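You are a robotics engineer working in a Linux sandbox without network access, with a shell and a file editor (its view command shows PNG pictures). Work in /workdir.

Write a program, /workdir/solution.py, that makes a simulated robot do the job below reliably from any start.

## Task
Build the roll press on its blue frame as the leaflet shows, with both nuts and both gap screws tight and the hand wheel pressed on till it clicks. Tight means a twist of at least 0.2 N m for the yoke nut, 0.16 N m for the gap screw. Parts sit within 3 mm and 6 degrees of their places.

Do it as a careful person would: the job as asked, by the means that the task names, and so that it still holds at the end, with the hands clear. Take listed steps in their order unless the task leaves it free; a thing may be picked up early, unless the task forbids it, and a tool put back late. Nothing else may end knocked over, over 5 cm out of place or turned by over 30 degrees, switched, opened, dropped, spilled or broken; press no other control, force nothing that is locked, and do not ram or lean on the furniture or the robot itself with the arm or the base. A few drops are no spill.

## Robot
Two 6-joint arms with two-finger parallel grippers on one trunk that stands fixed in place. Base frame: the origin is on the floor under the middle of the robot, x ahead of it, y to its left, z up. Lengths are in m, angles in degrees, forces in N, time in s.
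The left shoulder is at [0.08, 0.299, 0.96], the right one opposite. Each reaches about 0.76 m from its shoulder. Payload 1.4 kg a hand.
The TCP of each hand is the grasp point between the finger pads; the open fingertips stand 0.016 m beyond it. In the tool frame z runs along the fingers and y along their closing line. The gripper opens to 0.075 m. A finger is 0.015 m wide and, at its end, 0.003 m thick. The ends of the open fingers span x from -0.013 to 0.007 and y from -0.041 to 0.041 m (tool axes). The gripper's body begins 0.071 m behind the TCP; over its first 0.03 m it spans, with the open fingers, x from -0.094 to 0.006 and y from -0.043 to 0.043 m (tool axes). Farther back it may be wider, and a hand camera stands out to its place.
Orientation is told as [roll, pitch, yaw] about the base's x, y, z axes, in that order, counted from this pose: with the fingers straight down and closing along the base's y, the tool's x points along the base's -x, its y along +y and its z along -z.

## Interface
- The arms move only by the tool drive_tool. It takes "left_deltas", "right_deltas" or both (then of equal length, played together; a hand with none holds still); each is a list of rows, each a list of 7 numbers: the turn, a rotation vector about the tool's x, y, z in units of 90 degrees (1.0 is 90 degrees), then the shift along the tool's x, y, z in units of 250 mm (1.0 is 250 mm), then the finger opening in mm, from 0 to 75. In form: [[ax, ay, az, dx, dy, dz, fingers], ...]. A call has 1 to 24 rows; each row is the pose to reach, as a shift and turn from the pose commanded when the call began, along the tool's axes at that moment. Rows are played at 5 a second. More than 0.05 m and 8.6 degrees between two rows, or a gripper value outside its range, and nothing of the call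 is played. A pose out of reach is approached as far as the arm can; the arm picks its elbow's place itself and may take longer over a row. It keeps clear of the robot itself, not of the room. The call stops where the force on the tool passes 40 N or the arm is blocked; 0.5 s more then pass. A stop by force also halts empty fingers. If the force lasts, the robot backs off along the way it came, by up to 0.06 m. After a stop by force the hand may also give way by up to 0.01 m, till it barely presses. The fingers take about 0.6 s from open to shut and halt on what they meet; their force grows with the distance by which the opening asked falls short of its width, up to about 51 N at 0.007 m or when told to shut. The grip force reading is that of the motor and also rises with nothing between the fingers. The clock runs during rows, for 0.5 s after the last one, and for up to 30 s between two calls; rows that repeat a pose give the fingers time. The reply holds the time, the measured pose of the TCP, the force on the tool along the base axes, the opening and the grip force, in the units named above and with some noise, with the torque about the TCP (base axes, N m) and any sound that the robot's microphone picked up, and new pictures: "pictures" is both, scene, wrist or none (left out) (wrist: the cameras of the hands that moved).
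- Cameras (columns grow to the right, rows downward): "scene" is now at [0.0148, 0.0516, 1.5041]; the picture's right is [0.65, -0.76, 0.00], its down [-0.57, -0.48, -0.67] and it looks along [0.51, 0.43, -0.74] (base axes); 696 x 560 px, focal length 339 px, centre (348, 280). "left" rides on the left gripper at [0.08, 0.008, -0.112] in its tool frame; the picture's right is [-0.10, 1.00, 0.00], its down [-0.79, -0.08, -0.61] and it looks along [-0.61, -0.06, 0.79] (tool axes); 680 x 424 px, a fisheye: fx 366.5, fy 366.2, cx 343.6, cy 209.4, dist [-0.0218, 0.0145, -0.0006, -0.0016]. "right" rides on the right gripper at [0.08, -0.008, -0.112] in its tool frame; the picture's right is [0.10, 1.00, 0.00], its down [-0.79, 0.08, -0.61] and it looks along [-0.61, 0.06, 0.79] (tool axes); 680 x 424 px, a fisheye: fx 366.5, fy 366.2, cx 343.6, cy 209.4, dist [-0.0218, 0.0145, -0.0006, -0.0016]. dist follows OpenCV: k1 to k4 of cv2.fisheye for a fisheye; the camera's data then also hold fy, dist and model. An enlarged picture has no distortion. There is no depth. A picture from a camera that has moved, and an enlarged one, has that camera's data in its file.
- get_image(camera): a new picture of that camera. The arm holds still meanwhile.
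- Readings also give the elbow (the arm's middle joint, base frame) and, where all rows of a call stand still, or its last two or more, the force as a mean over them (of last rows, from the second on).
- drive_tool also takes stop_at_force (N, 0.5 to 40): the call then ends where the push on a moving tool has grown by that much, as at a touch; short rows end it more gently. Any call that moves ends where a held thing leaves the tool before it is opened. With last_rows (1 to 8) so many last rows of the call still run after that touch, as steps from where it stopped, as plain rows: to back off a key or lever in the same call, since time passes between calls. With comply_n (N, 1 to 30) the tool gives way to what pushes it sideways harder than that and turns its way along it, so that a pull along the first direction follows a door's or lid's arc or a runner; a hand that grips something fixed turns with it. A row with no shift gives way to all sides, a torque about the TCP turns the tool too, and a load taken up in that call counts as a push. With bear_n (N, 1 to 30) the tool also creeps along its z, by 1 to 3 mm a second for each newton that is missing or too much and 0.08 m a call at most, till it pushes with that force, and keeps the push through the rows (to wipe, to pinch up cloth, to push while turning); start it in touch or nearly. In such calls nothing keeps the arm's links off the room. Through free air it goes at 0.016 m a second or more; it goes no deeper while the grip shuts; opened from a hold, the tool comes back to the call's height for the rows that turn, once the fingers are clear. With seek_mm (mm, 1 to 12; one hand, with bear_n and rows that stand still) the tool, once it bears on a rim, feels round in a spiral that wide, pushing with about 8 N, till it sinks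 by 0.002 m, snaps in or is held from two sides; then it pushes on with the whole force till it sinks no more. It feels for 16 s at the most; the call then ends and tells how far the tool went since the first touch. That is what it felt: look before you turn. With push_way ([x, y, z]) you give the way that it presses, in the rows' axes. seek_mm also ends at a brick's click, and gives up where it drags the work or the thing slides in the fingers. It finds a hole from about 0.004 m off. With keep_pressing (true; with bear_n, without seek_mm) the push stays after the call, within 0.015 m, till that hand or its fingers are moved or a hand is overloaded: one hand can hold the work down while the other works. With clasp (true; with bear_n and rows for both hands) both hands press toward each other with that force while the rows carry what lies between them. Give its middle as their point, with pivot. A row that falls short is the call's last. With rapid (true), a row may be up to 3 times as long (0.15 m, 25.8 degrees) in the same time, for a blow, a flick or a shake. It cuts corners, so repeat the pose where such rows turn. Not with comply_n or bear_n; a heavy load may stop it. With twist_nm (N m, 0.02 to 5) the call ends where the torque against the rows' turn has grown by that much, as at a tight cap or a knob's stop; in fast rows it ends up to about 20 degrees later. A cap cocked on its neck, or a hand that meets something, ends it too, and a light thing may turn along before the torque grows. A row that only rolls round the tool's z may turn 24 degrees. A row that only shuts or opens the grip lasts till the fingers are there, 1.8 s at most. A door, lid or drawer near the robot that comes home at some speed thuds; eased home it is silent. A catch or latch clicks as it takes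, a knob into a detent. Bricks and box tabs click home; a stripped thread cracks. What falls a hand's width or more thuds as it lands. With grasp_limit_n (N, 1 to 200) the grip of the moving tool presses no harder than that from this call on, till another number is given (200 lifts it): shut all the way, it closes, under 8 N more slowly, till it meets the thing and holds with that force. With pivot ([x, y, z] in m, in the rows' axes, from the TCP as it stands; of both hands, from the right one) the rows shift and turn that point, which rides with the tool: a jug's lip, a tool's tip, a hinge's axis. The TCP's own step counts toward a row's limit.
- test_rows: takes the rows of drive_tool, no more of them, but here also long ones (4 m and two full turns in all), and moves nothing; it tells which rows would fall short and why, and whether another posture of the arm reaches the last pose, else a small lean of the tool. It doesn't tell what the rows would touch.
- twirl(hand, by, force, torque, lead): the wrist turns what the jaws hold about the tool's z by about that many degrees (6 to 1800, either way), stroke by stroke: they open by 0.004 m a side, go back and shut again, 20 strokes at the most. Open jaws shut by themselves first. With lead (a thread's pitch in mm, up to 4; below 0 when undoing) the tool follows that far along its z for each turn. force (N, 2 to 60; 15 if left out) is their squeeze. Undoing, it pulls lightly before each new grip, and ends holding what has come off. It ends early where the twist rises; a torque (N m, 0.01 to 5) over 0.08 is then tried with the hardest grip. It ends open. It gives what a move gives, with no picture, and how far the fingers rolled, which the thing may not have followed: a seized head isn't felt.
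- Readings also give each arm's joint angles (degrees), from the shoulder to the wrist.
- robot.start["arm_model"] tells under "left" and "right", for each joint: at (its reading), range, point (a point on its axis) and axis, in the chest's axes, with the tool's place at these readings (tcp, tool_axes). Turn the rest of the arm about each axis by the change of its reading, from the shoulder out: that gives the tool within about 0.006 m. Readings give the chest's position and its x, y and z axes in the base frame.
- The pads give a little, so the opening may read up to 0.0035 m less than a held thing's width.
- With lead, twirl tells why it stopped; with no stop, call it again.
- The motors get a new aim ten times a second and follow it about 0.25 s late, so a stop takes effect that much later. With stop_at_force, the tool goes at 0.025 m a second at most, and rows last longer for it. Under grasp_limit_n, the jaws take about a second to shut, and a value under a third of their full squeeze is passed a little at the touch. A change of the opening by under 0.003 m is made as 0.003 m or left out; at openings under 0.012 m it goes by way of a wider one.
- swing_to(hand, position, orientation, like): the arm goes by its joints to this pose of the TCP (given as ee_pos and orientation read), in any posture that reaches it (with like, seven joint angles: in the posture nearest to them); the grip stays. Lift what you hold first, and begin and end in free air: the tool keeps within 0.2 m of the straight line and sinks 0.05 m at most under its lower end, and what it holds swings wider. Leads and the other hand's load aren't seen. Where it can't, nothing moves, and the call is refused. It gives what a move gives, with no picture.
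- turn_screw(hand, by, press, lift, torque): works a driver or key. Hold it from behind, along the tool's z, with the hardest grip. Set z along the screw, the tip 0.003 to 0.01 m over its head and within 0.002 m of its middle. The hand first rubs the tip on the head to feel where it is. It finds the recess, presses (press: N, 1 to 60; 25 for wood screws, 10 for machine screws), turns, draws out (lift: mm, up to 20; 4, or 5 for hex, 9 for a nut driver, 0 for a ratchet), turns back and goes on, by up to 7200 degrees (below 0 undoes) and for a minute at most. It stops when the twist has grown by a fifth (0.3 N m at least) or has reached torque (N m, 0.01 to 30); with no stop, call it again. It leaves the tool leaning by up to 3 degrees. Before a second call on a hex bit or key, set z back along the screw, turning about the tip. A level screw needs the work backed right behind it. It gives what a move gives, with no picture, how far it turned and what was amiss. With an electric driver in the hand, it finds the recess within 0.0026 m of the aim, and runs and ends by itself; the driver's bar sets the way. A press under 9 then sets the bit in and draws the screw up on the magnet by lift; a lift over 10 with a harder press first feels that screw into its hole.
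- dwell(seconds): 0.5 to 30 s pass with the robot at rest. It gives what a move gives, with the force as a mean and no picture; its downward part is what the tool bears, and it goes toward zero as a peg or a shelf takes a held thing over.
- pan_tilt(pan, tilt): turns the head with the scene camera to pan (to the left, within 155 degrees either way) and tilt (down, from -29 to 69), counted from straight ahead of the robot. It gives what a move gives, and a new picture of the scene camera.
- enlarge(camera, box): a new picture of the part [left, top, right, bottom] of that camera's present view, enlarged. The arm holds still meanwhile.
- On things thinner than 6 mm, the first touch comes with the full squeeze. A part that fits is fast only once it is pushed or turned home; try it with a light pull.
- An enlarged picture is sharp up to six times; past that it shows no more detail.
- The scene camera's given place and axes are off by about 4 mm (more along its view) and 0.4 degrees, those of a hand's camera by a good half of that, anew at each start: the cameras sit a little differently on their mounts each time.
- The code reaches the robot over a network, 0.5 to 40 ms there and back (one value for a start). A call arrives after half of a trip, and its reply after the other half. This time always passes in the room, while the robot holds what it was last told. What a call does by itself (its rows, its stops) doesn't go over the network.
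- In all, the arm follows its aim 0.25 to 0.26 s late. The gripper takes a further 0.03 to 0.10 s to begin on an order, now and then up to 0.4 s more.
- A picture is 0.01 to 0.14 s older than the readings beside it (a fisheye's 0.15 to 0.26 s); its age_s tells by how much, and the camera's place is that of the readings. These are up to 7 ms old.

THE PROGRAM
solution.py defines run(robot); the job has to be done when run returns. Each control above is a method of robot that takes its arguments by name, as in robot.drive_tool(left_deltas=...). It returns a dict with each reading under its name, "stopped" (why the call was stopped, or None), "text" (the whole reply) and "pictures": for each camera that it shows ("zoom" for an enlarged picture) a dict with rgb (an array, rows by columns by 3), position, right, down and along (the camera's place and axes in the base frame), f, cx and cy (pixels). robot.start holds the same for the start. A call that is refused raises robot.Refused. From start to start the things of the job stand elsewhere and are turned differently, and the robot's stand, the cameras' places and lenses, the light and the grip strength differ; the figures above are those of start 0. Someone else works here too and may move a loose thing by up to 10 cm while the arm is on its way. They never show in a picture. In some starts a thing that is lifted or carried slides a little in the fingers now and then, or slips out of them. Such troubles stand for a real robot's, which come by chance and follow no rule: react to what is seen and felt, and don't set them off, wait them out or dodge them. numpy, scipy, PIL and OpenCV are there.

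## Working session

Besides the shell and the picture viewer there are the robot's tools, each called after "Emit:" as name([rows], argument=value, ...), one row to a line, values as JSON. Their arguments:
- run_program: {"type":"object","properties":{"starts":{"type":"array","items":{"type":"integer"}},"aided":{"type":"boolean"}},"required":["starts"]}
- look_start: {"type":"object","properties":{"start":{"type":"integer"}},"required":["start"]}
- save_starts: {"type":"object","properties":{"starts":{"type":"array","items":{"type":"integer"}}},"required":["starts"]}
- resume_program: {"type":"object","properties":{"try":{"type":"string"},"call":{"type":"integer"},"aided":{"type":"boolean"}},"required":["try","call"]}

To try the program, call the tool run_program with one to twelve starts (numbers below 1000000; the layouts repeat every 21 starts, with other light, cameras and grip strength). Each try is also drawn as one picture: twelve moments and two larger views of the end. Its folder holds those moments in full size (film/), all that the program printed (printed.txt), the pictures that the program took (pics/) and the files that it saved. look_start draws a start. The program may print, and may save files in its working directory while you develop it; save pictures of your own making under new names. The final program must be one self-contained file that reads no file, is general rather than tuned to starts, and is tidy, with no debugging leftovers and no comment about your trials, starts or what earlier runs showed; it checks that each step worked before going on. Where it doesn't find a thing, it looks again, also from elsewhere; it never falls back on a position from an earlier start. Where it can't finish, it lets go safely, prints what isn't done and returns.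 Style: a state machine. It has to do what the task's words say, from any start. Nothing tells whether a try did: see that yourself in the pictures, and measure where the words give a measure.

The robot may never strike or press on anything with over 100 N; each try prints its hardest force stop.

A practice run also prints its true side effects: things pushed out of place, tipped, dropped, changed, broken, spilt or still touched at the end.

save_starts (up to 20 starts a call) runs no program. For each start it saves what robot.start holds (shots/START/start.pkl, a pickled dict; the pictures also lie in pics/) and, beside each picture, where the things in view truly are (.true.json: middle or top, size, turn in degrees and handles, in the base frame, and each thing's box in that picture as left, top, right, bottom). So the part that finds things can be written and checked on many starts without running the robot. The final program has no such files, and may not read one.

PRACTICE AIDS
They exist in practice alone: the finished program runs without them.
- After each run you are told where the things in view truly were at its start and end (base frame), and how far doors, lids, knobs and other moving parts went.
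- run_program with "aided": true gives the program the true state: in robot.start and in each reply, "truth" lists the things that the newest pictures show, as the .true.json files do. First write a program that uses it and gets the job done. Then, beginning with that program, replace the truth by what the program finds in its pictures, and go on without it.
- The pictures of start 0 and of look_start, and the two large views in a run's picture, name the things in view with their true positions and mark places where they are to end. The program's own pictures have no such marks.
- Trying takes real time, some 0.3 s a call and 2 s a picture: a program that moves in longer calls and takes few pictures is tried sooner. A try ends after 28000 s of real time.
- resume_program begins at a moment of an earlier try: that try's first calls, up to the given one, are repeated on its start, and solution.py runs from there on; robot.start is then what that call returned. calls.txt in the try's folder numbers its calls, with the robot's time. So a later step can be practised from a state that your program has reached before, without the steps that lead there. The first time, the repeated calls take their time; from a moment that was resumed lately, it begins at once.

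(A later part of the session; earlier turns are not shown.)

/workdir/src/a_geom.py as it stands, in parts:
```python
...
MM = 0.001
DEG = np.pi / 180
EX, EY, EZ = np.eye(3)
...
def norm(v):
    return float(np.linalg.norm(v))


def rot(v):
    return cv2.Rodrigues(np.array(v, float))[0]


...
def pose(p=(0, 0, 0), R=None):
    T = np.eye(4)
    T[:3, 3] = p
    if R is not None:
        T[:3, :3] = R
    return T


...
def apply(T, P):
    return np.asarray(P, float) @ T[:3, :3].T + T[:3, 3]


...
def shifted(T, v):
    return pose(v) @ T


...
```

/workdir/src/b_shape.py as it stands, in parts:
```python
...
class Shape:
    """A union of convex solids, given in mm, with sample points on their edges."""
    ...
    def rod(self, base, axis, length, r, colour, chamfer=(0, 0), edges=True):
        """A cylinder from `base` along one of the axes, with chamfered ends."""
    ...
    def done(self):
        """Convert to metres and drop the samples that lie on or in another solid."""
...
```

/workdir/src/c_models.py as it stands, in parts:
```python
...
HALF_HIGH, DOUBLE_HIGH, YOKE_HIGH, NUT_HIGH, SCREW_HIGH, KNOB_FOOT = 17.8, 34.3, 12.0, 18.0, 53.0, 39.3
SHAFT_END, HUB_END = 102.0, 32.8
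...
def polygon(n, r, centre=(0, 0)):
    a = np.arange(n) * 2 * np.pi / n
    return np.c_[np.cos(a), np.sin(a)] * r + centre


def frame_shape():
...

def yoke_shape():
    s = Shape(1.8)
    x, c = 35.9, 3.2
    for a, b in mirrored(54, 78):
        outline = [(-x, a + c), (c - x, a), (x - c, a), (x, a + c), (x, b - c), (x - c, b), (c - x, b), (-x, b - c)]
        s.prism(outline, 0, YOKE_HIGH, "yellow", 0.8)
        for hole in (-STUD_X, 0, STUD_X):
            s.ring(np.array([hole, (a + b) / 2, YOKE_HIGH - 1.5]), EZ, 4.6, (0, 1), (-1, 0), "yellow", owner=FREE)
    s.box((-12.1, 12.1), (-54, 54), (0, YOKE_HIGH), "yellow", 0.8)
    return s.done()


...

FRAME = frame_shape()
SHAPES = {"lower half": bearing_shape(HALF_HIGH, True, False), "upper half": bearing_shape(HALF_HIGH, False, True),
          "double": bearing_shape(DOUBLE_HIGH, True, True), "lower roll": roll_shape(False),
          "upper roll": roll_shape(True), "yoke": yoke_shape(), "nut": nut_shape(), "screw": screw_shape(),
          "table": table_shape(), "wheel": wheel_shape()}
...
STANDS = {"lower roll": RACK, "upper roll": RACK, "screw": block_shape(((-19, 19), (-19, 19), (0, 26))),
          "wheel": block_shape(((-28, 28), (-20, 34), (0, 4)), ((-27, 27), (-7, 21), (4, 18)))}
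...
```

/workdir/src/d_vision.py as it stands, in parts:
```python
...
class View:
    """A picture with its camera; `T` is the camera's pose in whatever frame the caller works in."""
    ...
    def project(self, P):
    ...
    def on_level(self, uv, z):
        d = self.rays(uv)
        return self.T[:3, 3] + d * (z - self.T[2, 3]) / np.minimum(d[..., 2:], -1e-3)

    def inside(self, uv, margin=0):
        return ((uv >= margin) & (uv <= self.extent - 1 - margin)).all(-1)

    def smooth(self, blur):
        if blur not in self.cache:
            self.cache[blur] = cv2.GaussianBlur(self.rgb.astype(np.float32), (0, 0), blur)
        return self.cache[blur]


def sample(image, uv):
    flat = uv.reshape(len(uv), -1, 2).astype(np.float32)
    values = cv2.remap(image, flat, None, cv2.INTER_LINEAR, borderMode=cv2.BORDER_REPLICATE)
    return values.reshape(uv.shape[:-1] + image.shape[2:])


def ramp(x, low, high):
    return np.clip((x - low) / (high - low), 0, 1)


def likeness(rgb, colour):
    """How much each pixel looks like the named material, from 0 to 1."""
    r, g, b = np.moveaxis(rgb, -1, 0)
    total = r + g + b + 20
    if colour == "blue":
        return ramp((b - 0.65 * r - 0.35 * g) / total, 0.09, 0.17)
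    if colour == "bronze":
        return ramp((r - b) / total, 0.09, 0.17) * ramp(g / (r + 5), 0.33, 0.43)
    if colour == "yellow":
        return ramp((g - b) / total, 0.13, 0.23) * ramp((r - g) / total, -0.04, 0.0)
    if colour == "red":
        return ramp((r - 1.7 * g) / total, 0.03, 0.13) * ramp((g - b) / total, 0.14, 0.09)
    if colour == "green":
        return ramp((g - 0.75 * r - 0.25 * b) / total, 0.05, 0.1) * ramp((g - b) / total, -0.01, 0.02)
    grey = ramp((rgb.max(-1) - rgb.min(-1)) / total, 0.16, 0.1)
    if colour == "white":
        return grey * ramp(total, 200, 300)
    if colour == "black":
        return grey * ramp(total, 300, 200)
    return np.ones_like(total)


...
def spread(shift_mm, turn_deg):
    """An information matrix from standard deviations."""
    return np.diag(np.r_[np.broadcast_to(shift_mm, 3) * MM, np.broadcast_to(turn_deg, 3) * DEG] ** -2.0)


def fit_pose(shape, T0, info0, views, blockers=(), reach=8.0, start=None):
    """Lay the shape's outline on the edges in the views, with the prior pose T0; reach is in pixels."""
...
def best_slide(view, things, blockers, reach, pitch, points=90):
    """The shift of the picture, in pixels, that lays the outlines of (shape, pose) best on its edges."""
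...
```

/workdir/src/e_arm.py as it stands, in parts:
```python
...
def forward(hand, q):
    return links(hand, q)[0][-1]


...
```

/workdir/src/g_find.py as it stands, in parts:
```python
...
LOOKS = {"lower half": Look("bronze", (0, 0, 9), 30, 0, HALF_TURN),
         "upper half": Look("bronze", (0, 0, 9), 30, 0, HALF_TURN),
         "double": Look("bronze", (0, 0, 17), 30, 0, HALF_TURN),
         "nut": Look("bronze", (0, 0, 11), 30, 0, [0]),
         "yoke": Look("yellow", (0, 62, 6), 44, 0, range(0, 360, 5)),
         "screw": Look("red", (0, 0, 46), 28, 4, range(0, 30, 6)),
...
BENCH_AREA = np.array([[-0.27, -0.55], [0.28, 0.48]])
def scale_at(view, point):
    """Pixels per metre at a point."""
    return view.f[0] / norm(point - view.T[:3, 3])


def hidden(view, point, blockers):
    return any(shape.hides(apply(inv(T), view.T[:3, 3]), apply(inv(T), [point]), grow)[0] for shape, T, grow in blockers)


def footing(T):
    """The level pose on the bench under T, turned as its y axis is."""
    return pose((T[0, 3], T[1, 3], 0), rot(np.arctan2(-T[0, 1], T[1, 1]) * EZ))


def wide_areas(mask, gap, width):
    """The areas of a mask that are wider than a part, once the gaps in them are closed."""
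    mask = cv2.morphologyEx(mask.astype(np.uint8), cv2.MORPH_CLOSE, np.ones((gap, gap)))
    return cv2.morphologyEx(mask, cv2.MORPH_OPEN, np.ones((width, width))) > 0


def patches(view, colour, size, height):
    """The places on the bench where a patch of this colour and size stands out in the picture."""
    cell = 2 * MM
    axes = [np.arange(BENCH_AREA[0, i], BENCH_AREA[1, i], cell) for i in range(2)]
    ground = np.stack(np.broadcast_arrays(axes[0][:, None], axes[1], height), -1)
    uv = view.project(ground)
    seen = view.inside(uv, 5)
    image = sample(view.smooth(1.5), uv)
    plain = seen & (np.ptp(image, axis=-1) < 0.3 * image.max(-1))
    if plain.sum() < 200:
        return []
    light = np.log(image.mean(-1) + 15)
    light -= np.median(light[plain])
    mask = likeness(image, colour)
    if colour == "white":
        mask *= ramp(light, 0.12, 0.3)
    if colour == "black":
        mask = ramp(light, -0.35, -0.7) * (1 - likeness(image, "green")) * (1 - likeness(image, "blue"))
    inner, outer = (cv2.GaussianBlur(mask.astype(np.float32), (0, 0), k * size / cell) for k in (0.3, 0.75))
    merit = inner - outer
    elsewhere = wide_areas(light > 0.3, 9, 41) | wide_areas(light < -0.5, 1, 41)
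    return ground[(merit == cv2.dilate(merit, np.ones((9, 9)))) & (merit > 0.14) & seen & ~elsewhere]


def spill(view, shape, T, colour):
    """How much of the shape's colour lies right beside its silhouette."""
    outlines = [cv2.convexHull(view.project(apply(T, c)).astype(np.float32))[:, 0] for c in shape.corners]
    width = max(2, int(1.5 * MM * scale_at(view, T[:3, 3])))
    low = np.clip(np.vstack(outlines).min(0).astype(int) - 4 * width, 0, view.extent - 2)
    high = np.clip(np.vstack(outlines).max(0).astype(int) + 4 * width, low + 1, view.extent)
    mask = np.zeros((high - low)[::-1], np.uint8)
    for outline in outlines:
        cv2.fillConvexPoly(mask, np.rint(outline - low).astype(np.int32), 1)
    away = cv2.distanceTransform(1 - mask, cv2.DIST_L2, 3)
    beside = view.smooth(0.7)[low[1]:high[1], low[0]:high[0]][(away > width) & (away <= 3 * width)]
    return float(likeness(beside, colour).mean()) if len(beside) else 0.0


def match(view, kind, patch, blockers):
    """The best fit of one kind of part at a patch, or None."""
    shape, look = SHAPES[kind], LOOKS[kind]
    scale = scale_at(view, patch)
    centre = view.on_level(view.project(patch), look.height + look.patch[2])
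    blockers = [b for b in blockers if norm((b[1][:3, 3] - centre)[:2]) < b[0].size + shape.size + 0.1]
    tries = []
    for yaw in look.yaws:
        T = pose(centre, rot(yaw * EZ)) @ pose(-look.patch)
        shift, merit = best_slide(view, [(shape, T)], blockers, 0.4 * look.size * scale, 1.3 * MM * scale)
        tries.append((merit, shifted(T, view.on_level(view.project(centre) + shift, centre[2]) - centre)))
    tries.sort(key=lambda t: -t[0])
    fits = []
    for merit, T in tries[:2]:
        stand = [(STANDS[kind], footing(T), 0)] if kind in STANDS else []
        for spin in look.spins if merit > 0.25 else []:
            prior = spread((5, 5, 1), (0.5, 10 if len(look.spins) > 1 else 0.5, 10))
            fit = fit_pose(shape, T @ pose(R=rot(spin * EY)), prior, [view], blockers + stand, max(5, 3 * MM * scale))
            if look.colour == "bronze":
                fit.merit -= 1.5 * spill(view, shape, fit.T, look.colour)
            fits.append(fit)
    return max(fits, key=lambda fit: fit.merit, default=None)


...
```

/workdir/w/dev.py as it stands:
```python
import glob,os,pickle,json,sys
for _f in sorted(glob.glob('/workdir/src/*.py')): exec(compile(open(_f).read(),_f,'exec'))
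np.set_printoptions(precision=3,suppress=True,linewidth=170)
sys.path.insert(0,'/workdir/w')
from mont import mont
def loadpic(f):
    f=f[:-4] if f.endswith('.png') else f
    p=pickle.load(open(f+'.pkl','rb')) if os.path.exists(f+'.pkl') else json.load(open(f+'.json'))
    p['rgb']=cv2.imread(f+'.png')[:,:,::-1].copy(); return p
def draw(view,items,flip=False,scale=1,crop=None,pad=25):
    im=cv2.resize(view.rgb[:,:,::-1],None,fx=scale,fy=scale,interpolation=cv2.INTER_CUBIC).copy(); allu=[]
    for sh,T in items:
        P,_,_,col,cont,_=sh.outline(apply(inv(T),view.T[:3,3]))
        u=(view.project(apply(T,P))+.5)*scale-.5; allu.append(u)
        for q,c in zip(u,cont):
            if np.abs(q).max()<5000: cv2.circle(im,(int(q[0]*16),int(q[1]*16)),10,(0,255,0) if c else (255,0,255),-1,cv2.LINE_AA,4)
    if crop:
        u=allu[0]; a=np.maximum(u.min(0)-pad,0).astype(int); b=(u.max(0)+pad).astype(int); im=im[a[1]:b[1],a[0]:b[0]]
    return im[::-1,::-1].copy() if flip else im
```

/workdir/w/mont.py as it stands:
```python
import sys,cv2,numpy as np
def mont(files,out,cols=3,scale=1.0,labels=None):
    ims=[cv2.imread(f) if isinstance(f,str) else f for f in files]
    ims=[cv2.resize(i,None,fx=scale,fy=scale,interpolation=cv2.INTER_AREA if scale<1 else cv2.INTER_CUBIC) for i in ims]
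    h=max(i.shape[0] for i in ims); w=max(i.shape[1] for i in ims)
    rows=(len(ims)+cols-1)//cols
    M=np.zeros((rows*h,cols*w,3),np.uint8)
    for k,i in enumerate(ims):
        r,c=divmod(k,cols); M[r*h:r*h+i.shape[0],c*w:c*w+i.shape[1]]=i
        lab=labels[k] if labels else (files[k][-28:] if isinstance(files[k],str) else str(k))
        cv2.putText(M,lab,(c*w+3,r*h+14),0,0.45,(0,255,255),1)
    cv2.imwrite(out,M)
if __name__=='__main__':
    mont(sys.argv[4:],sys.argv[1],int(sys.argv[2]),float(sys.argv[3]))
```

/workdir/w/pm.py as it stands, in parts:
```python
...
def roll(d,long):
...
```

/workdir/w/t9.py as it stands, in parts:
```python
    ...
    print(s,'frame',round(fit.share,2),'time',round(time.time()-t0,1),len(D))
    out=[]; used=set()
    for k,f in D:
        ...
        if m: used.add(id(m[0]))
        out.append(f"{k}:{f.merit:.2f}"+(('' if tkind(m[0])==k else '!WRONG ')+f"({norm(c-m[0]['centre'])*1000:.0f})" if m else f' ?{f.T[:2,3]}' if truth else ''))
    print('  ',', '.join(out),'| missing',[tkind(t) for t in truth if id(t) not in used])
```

View /workdir/w/m1.png

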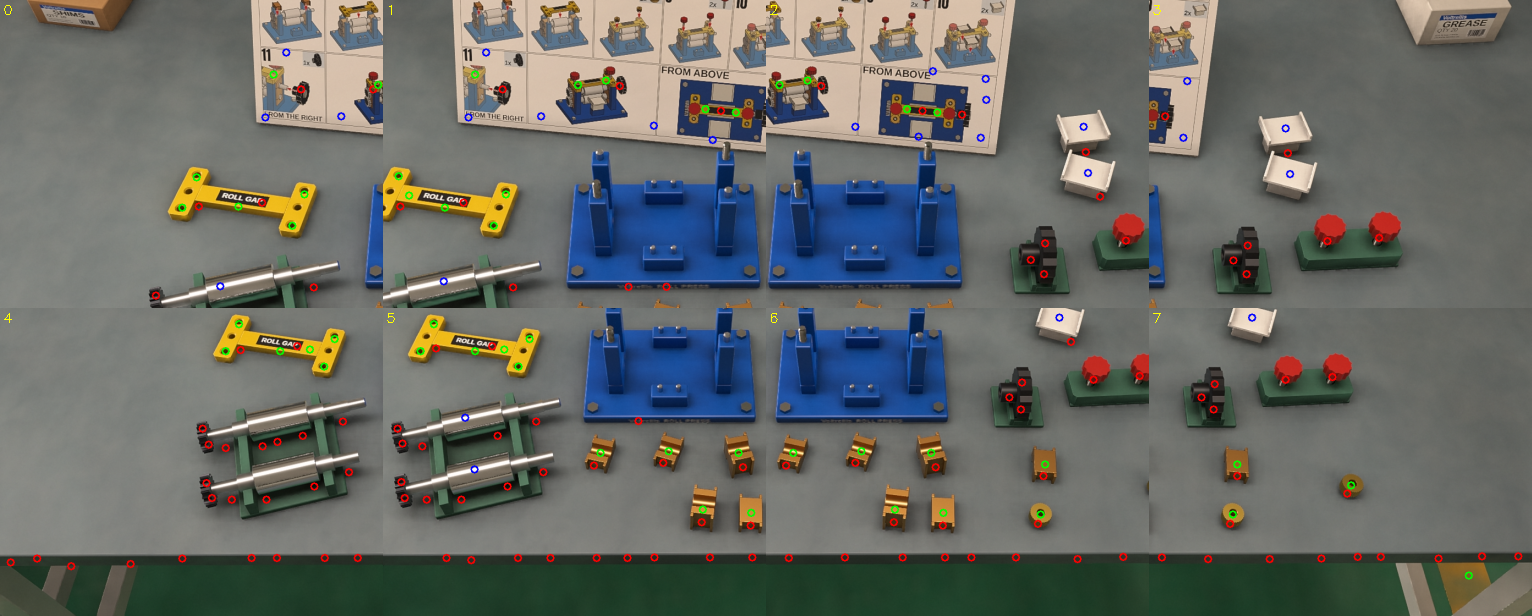

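```bash
cd /workdir && python3 - <<'E'
s=open('/workdir/src/g_find.py').read()
a=s.index('def wide_areas'); b=s.index('def spill')
s=s[:a]+'''def patches(view, colour, size, height):
    """The places on the bench where a patch of this colour and size stands out in the picture."""
    cell = 2 * MM
    axes = [np.arange(BENCH_AREA[0, i], BENCH_AREA[1, i], cell) for i in range(2)]
    ground = np.stack(np.broadcast_arrays(axes[0][:, None], axes[1], height), -1)
    uv = view.project(ground)
    seen = view.inside(uv, 5)
    image = sample(view.smooth(1.5), uv)
    plain = likeness(image, "grey")
    if (seen & (plain > 0.5)).sum() < 200:
        return []
    light = np.log(image.mean(-1) + 15)
    light -= np.median(light[seen & (plain > 0.5)])
    mask = {"white": plain * ramp(light, 0.12, 0.3), "black": plain * ramp(light, -0.45, -0.85)}.get(colour, likeness(image, colour))

    def blurred(values, width):
        return cv2.GaussianBlur(values.astype(np.float32), (0, 0), width / cell)

    inner = blurred(mask, 0.3 * size)
    around = [np.roll(inner, np.rint(0.8 * size / cell * p).astype(int), (0, 1)) for p in polygon(12, 1)]
    merit = inner - np.max([np.minimum(a, b) for a, b in zip(around[:6], around[6:])], 0)
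    bench = blurred(plain * (np.abs(light + 0.08) < 0.28), 0.03)
    peaks = (inner == cv2.dilate(inner, np.ones((7, 7)))) & (merit > 0.2) & (bench > 0.22) & seen
    return ground[peaks]


'''+s[b:]
a=s.index('def match(');
s=s[:a]+'''def grooved(view, T, height):
    """Whether the top of a bearing shows the lights and shades of a groove."""
    top = np.stack(np.broadcast_arrays(np.linspace(-11, 11, 23), np.array([[-6], [0], [6]]), height), -1) * MM
    light = sample(view.smooth(0.7), view.project(apply(T, top))).mean((0, 2)) + 15
    return light.max() > 1.3 * light.min()


def match(view, kind, patch, blockers):
    """The best fit of one kind of part at a patch, or None."""
    shape, look = SHAPES[kind], LOOKS[kind]
    scale = scale_at(view, patch)
    centre = view.on_level(view.project(patch), look.height + look.patch[2])
    blockers = [b for b in blockers if norm((b[1][:3, 3] - centre)[:2]) < b[0].size + shape.size + 0.1]
    tries = []
    for yaw in look.yaws:
        T = pose(centre, rot(yaw * EZ)) @ pose(-look.patch)
        shift, merit = best_slide(view, [(shape, T)], blockers, 0.4 * look.size * scale, 1.3 * MM * scale)
        tries.append((merit, shifted(T, view.on_level(view.project(centre) + shift, centre[2]) - centre)))
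    tries.sort(key=lambda t: -t[0])
    fits = []
    for merit, T in tries[:2]:
        stand = [(STANDS[kind], footing(T), 0)] if kind in STANDS else []
        for spin in look.spins if merit > 0.25 else []:
            prior = spread((5, 5, 1), (0.5, 10 if len(look.spins) > 1 else 0.5, 10))
            fit = fit_pose(shape, T @ pose(R=rot(spin * EY)), prior, [view], blockers + stand, max(5, 3 * MM * scale))
            if look.colour == "bronze":
                fit.merit -= 1.5 * spill(view, shape, fit.T, look.colour)
            fits.append(fit)
    return max(fits, key=lambda fit: fit.merit, default=None)


def identify(view, kinds, patch, blockers):
    """Which of the kinds lies at a patch, with its fit; None if the picture shows none of them surely."""
    fits = [(kind, match(view, kind, patch, blockers)) for kind in kinds if kind != "upper roll"]
    kind, fit = max(fits, key=lambda f: f[1].merit if f[1] else 0)
    if fit is None or fit.merit < LOOKS[kind].sure:
        return None
    if kind in ("lower half", "upper half"):
        kind = "lower half" if grooved(view, fit.T, HALF_HIGH) else "upper half"
    if kind == "lower roll":
        tip = apply(fit.T, (0, -SHAFT_END * MM, 0))
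        if hidden(view, tip, blockers) or not view.inside(view.project(tip), 8):
            return None
        if fit_pose(SHAFT, fit.T, spread(0.5, 0.2), [view], blockers, 3).share > 0.3:
            kind = "upper roll"
    return kind, fit


def detect(views, kinds, blockers, near=None):
    """The parts of these kinds that the pictures show on the bench, as (kind, fit), the surest first."""
    found = []
    for colour, size in sorted({(LOOKS[k].colour, LOOKS[k].size) for k in kinds}, key=lambda g: -g[1]):
        rivals = [k for k in LOOKS if (LOOKS[k].colour, LOOKS[k].size) == (colour, size)]
        height = LOOKS[rivals[0]].height + LOOKS[rivals[0]].patch[2]
        seeds = [(view, p) for view in views for p in patches(view, colour, size, height)]
        seeds.sort(key=lambda s: np.abs(s[0].project(s[1]) / s[0].extent - 0.5).max())
        tried = []
        for view, patch in seeds:
            known = blockers + [(SHAPES[k], fit.T, 2 * MM) for k, fit in found]
            if sum(norm(patch - p) < 0.3 * size for p in tried) > 1 or hidden(view, patch, known):
                continue
            if near is None or norm((patch - near[0])[:2]) < near[1]:
                tried.append(patch)
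                found += filter(None, [identify(view, rivals, patch, blockers)])
    return sorted([f for f in found if f[0] in kinds], key=lambda f: -f[1].merit)
'''
open('/workdir/src/g_find.py','w').write(s)
s=open('/workdir/src/d_vision.py').read()
s=s.replace('''    grey = ramp((rgb.max(-1) - rgb.min(-1)) / total, 0.16, 0.1)
''','''    grey = ramp((np.maximum(np.maximum(r, g), b) - np.minimum(np.minimum(r, g), b)) / total, 0.16, 0.1)
    if colour == "grey":
        return grey
''')
open('/workdir/src/d_vision.py','w').write(s)
s=open('/workdir/src/c_models.py').read()
s=s.replace('''def yoke_shape''','''def shaft_shape():
    s = Shape(1.0)
    s.rod((0, -86, 0), -EY, SHAFT_END - 86, 6, "steel", (0, 1))
    return s.done()


def yoke_shape''').replace("FRAME = frame_shape()","FRAME, SHAFT = frame_shape(), shaft_shape()")
open('/workdir/src/c_models.py','w').write(s)
E
sed -i 's/^    out=\[\]; used=set()/    out=[]; used=set(); nt=0/; s/^        out.append(f/        if not m or tkind(m[0])!=k or "roll" in k or f.merit<.6: out.append(f/' w/t9.py; sed -i 's/if not m or tkind/if (truth and not m) or (m and tkind(m[0])!=k) or "roll" in k or f.merit<.6 or 0 and tkind/' w/t9.py
export OMP_NUM_THREADS=1 OPENBLAS_NUM_THREADS=1; (python3 w/t9.py 1 8 47 9 70 > w/o1.txt 2>&1 & python3 w/t9.py 21 2 25 32 55 > w/o2.txt 2>&1; wait); cat w/o1.txt w/o2.txt
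```

```text
1 frame 0.76 time 24.6 17
   upper roll:0.55(10), lower roll:0.55(10) | missing []
8 frame 0.8 time 20.4 16
   upper roll:0.50(7) | missing ['lower roll']
47 frame 0.81 time 23.0 16
   upper roll:0.54(5), lower roll:0.54(6) | missing []
9 frame 0.82 time 20.0 16
   screw:0.59, upper roll:0.48, lower roll:0.47 | missing []
70 frame 0.81 time 21.2 16
   lower roll:0.50(8), upper roll:0.48(8) | missing []
21 frame 0.78 time 24.8 15
   lower half:0.56(5), upper roll:0.55(6) | missing ['lower roll']
2 frame 0.75 time 23.1 15
   lower roll:0.44!WRONG (8) | missing ['lower roll']
25 frame 0.79 time 22.6 16
   lower roll:0.54(4), upper roll:0.49(4) | missing []
32 frame 0.81 time 24.2 16
   lower roll:0.58, upper roll:0.43 | missing []
55 frame 0.81 time 22.7 16
   lower roll:0.58(9), upper roll:0.58(8) | missing []
```

```bash
cd /workdir && python3 - <<'E'
exec(open('w/dev.py').read())
v=View(loadpic('runs/013_start8/tile0'))
w=View(loadpic('shots/9/pics/000_scene'))
for z in (.87,.893,.92): print(z,v.on_level(np.array([[548,263.],[690,420],[180,510]]),z).round(3).tolist(), w.on_level(np.array([[60,437.],[620,440]]),z).round(3).tolist())
print(forward('left',np.array([-75,25,100,55,90,0])*DEG)[:3,3])
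import inspect
p=loadpic('runs/013_start1/calz_left0'); print({k:v for k,v in p.items() if k!='rgb'})
L=pickle.load(open('runs/013_start1/log.pkl','rb')); print([e['r']['text'] for e in L if e['r']['stopped']][0][:900])
E
```

```text
0.87 [[0.166, 0.424, 0.87], [0.164, 0.296, 0.87], [-0.059, 0.43, 0.87]] [[0.154, 0.474, 0.87], [0.163, -0.442, 0.87]]
0.893 [[0.16, 0.411, 0.893], [0.158, 0.287, 0.893], [-0.056, 0.417, 0.893]] [[0.149, 0.457, 0.893], [0.158, -0.425, 0.893]]
0.92 [[0.153, 0.395, 0.92], [0.151, 0.276, 0.92], [-0.054, 0.4, 0.92]] [[0.144, 0.437, 0.92], [0.152, -0.406, 0.92]]
[0.144 0.612 0.868]
{'position': array([0.358, 0.144, 1.045]), 'right': array([0.574, 0.819, 0.009]), 'down': array([ 0.537, -0.385,  0.75 ]), 'along': array([ 0.618, -0.426, -0.661]), 'f': 793.5, 'cx': 349.6, 'cy': 332.8, 'age_s': 0.158}
t: 75.7
left_ee_pos: [0.4349, 0.5248, 0.7484]
left_orientation: [1.0, -41.8, 28.2]
left_ft_force: [-6.1, -4.1, 10.2]
left_mean force: [-19.09, -11.57, 33.65]
left_ft_torque: [0.01, 0.07, -0.03]
left_grip_width: 0.0004
left_finger_force: 1.2
left_joint angles: [-31.1, 36.7, 0.0, 125.5, -23.9, 89.1, -2.1]
left_elbow: [0.2119, 0.3918, 1.172]
right_ee_pos: [0.2183, -0.5776, 0.8631]
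right_orientation: [-0.6, 1.7, -60.5]
right_ft_force: [-0.2, 0.1, -0.3]
right_mean force: [0.78, -0.98, -1.24]
right_ft_torque: [0.01, -0.01, -0.02]
right_grip_width: 0.0749
right_finger_force: 0.0
right_joint angles: [-60.1, 26.3, 0.0, 99.5, 55.9, 90.6, 0.5]
right_elbow: [0.128, -0.4189, 1.1968]
left joints allow a turn about the tool's z of: [120.0, -120.0]
chest position: [-0.0003, -0.0003, 0.9601]
chest axes: [[1.0, 0.0, 0.0003], [0.0, 1.0, 0.0003], [-0.0003, -0.0003, 1.0]]
head pan, tilt: [-0.1, 54.0]
stops s
```

```bash
cd /workdir && ls && ls src w && wc -l src/*.py
```

```text
pics
runs
shots
solution.py
src
start0
w
src:
a_geom.py
b_shape.py
c_models.py
d_vision.py
e_arm.py
g_find.py

w:
ba.py
dev.py
frame_d.pkl
frames.pkl
k0.py
kin.py
leaf.png
leaf_full.png
lib0.py
m1.png
m2.png
mont.py
mr.py
o1.txt
o2.txt
obs9.pkl
pm.py
prof
stitch.py
t1.py
t10.py
t11.py
t12.py
t2.py
t3.py
t4.py
t5.py
t6.py
t7.py
t8.py
t9.py
truth.pkl
x12.py
x13.py
xlib.py
   78 src/a_geom.py
  169 src/b_shape.py
  158 src/c_models.py
  226 src/d_vision.py
   82 src/e_arm.py
  143 src/g_find.py
  856 total
```

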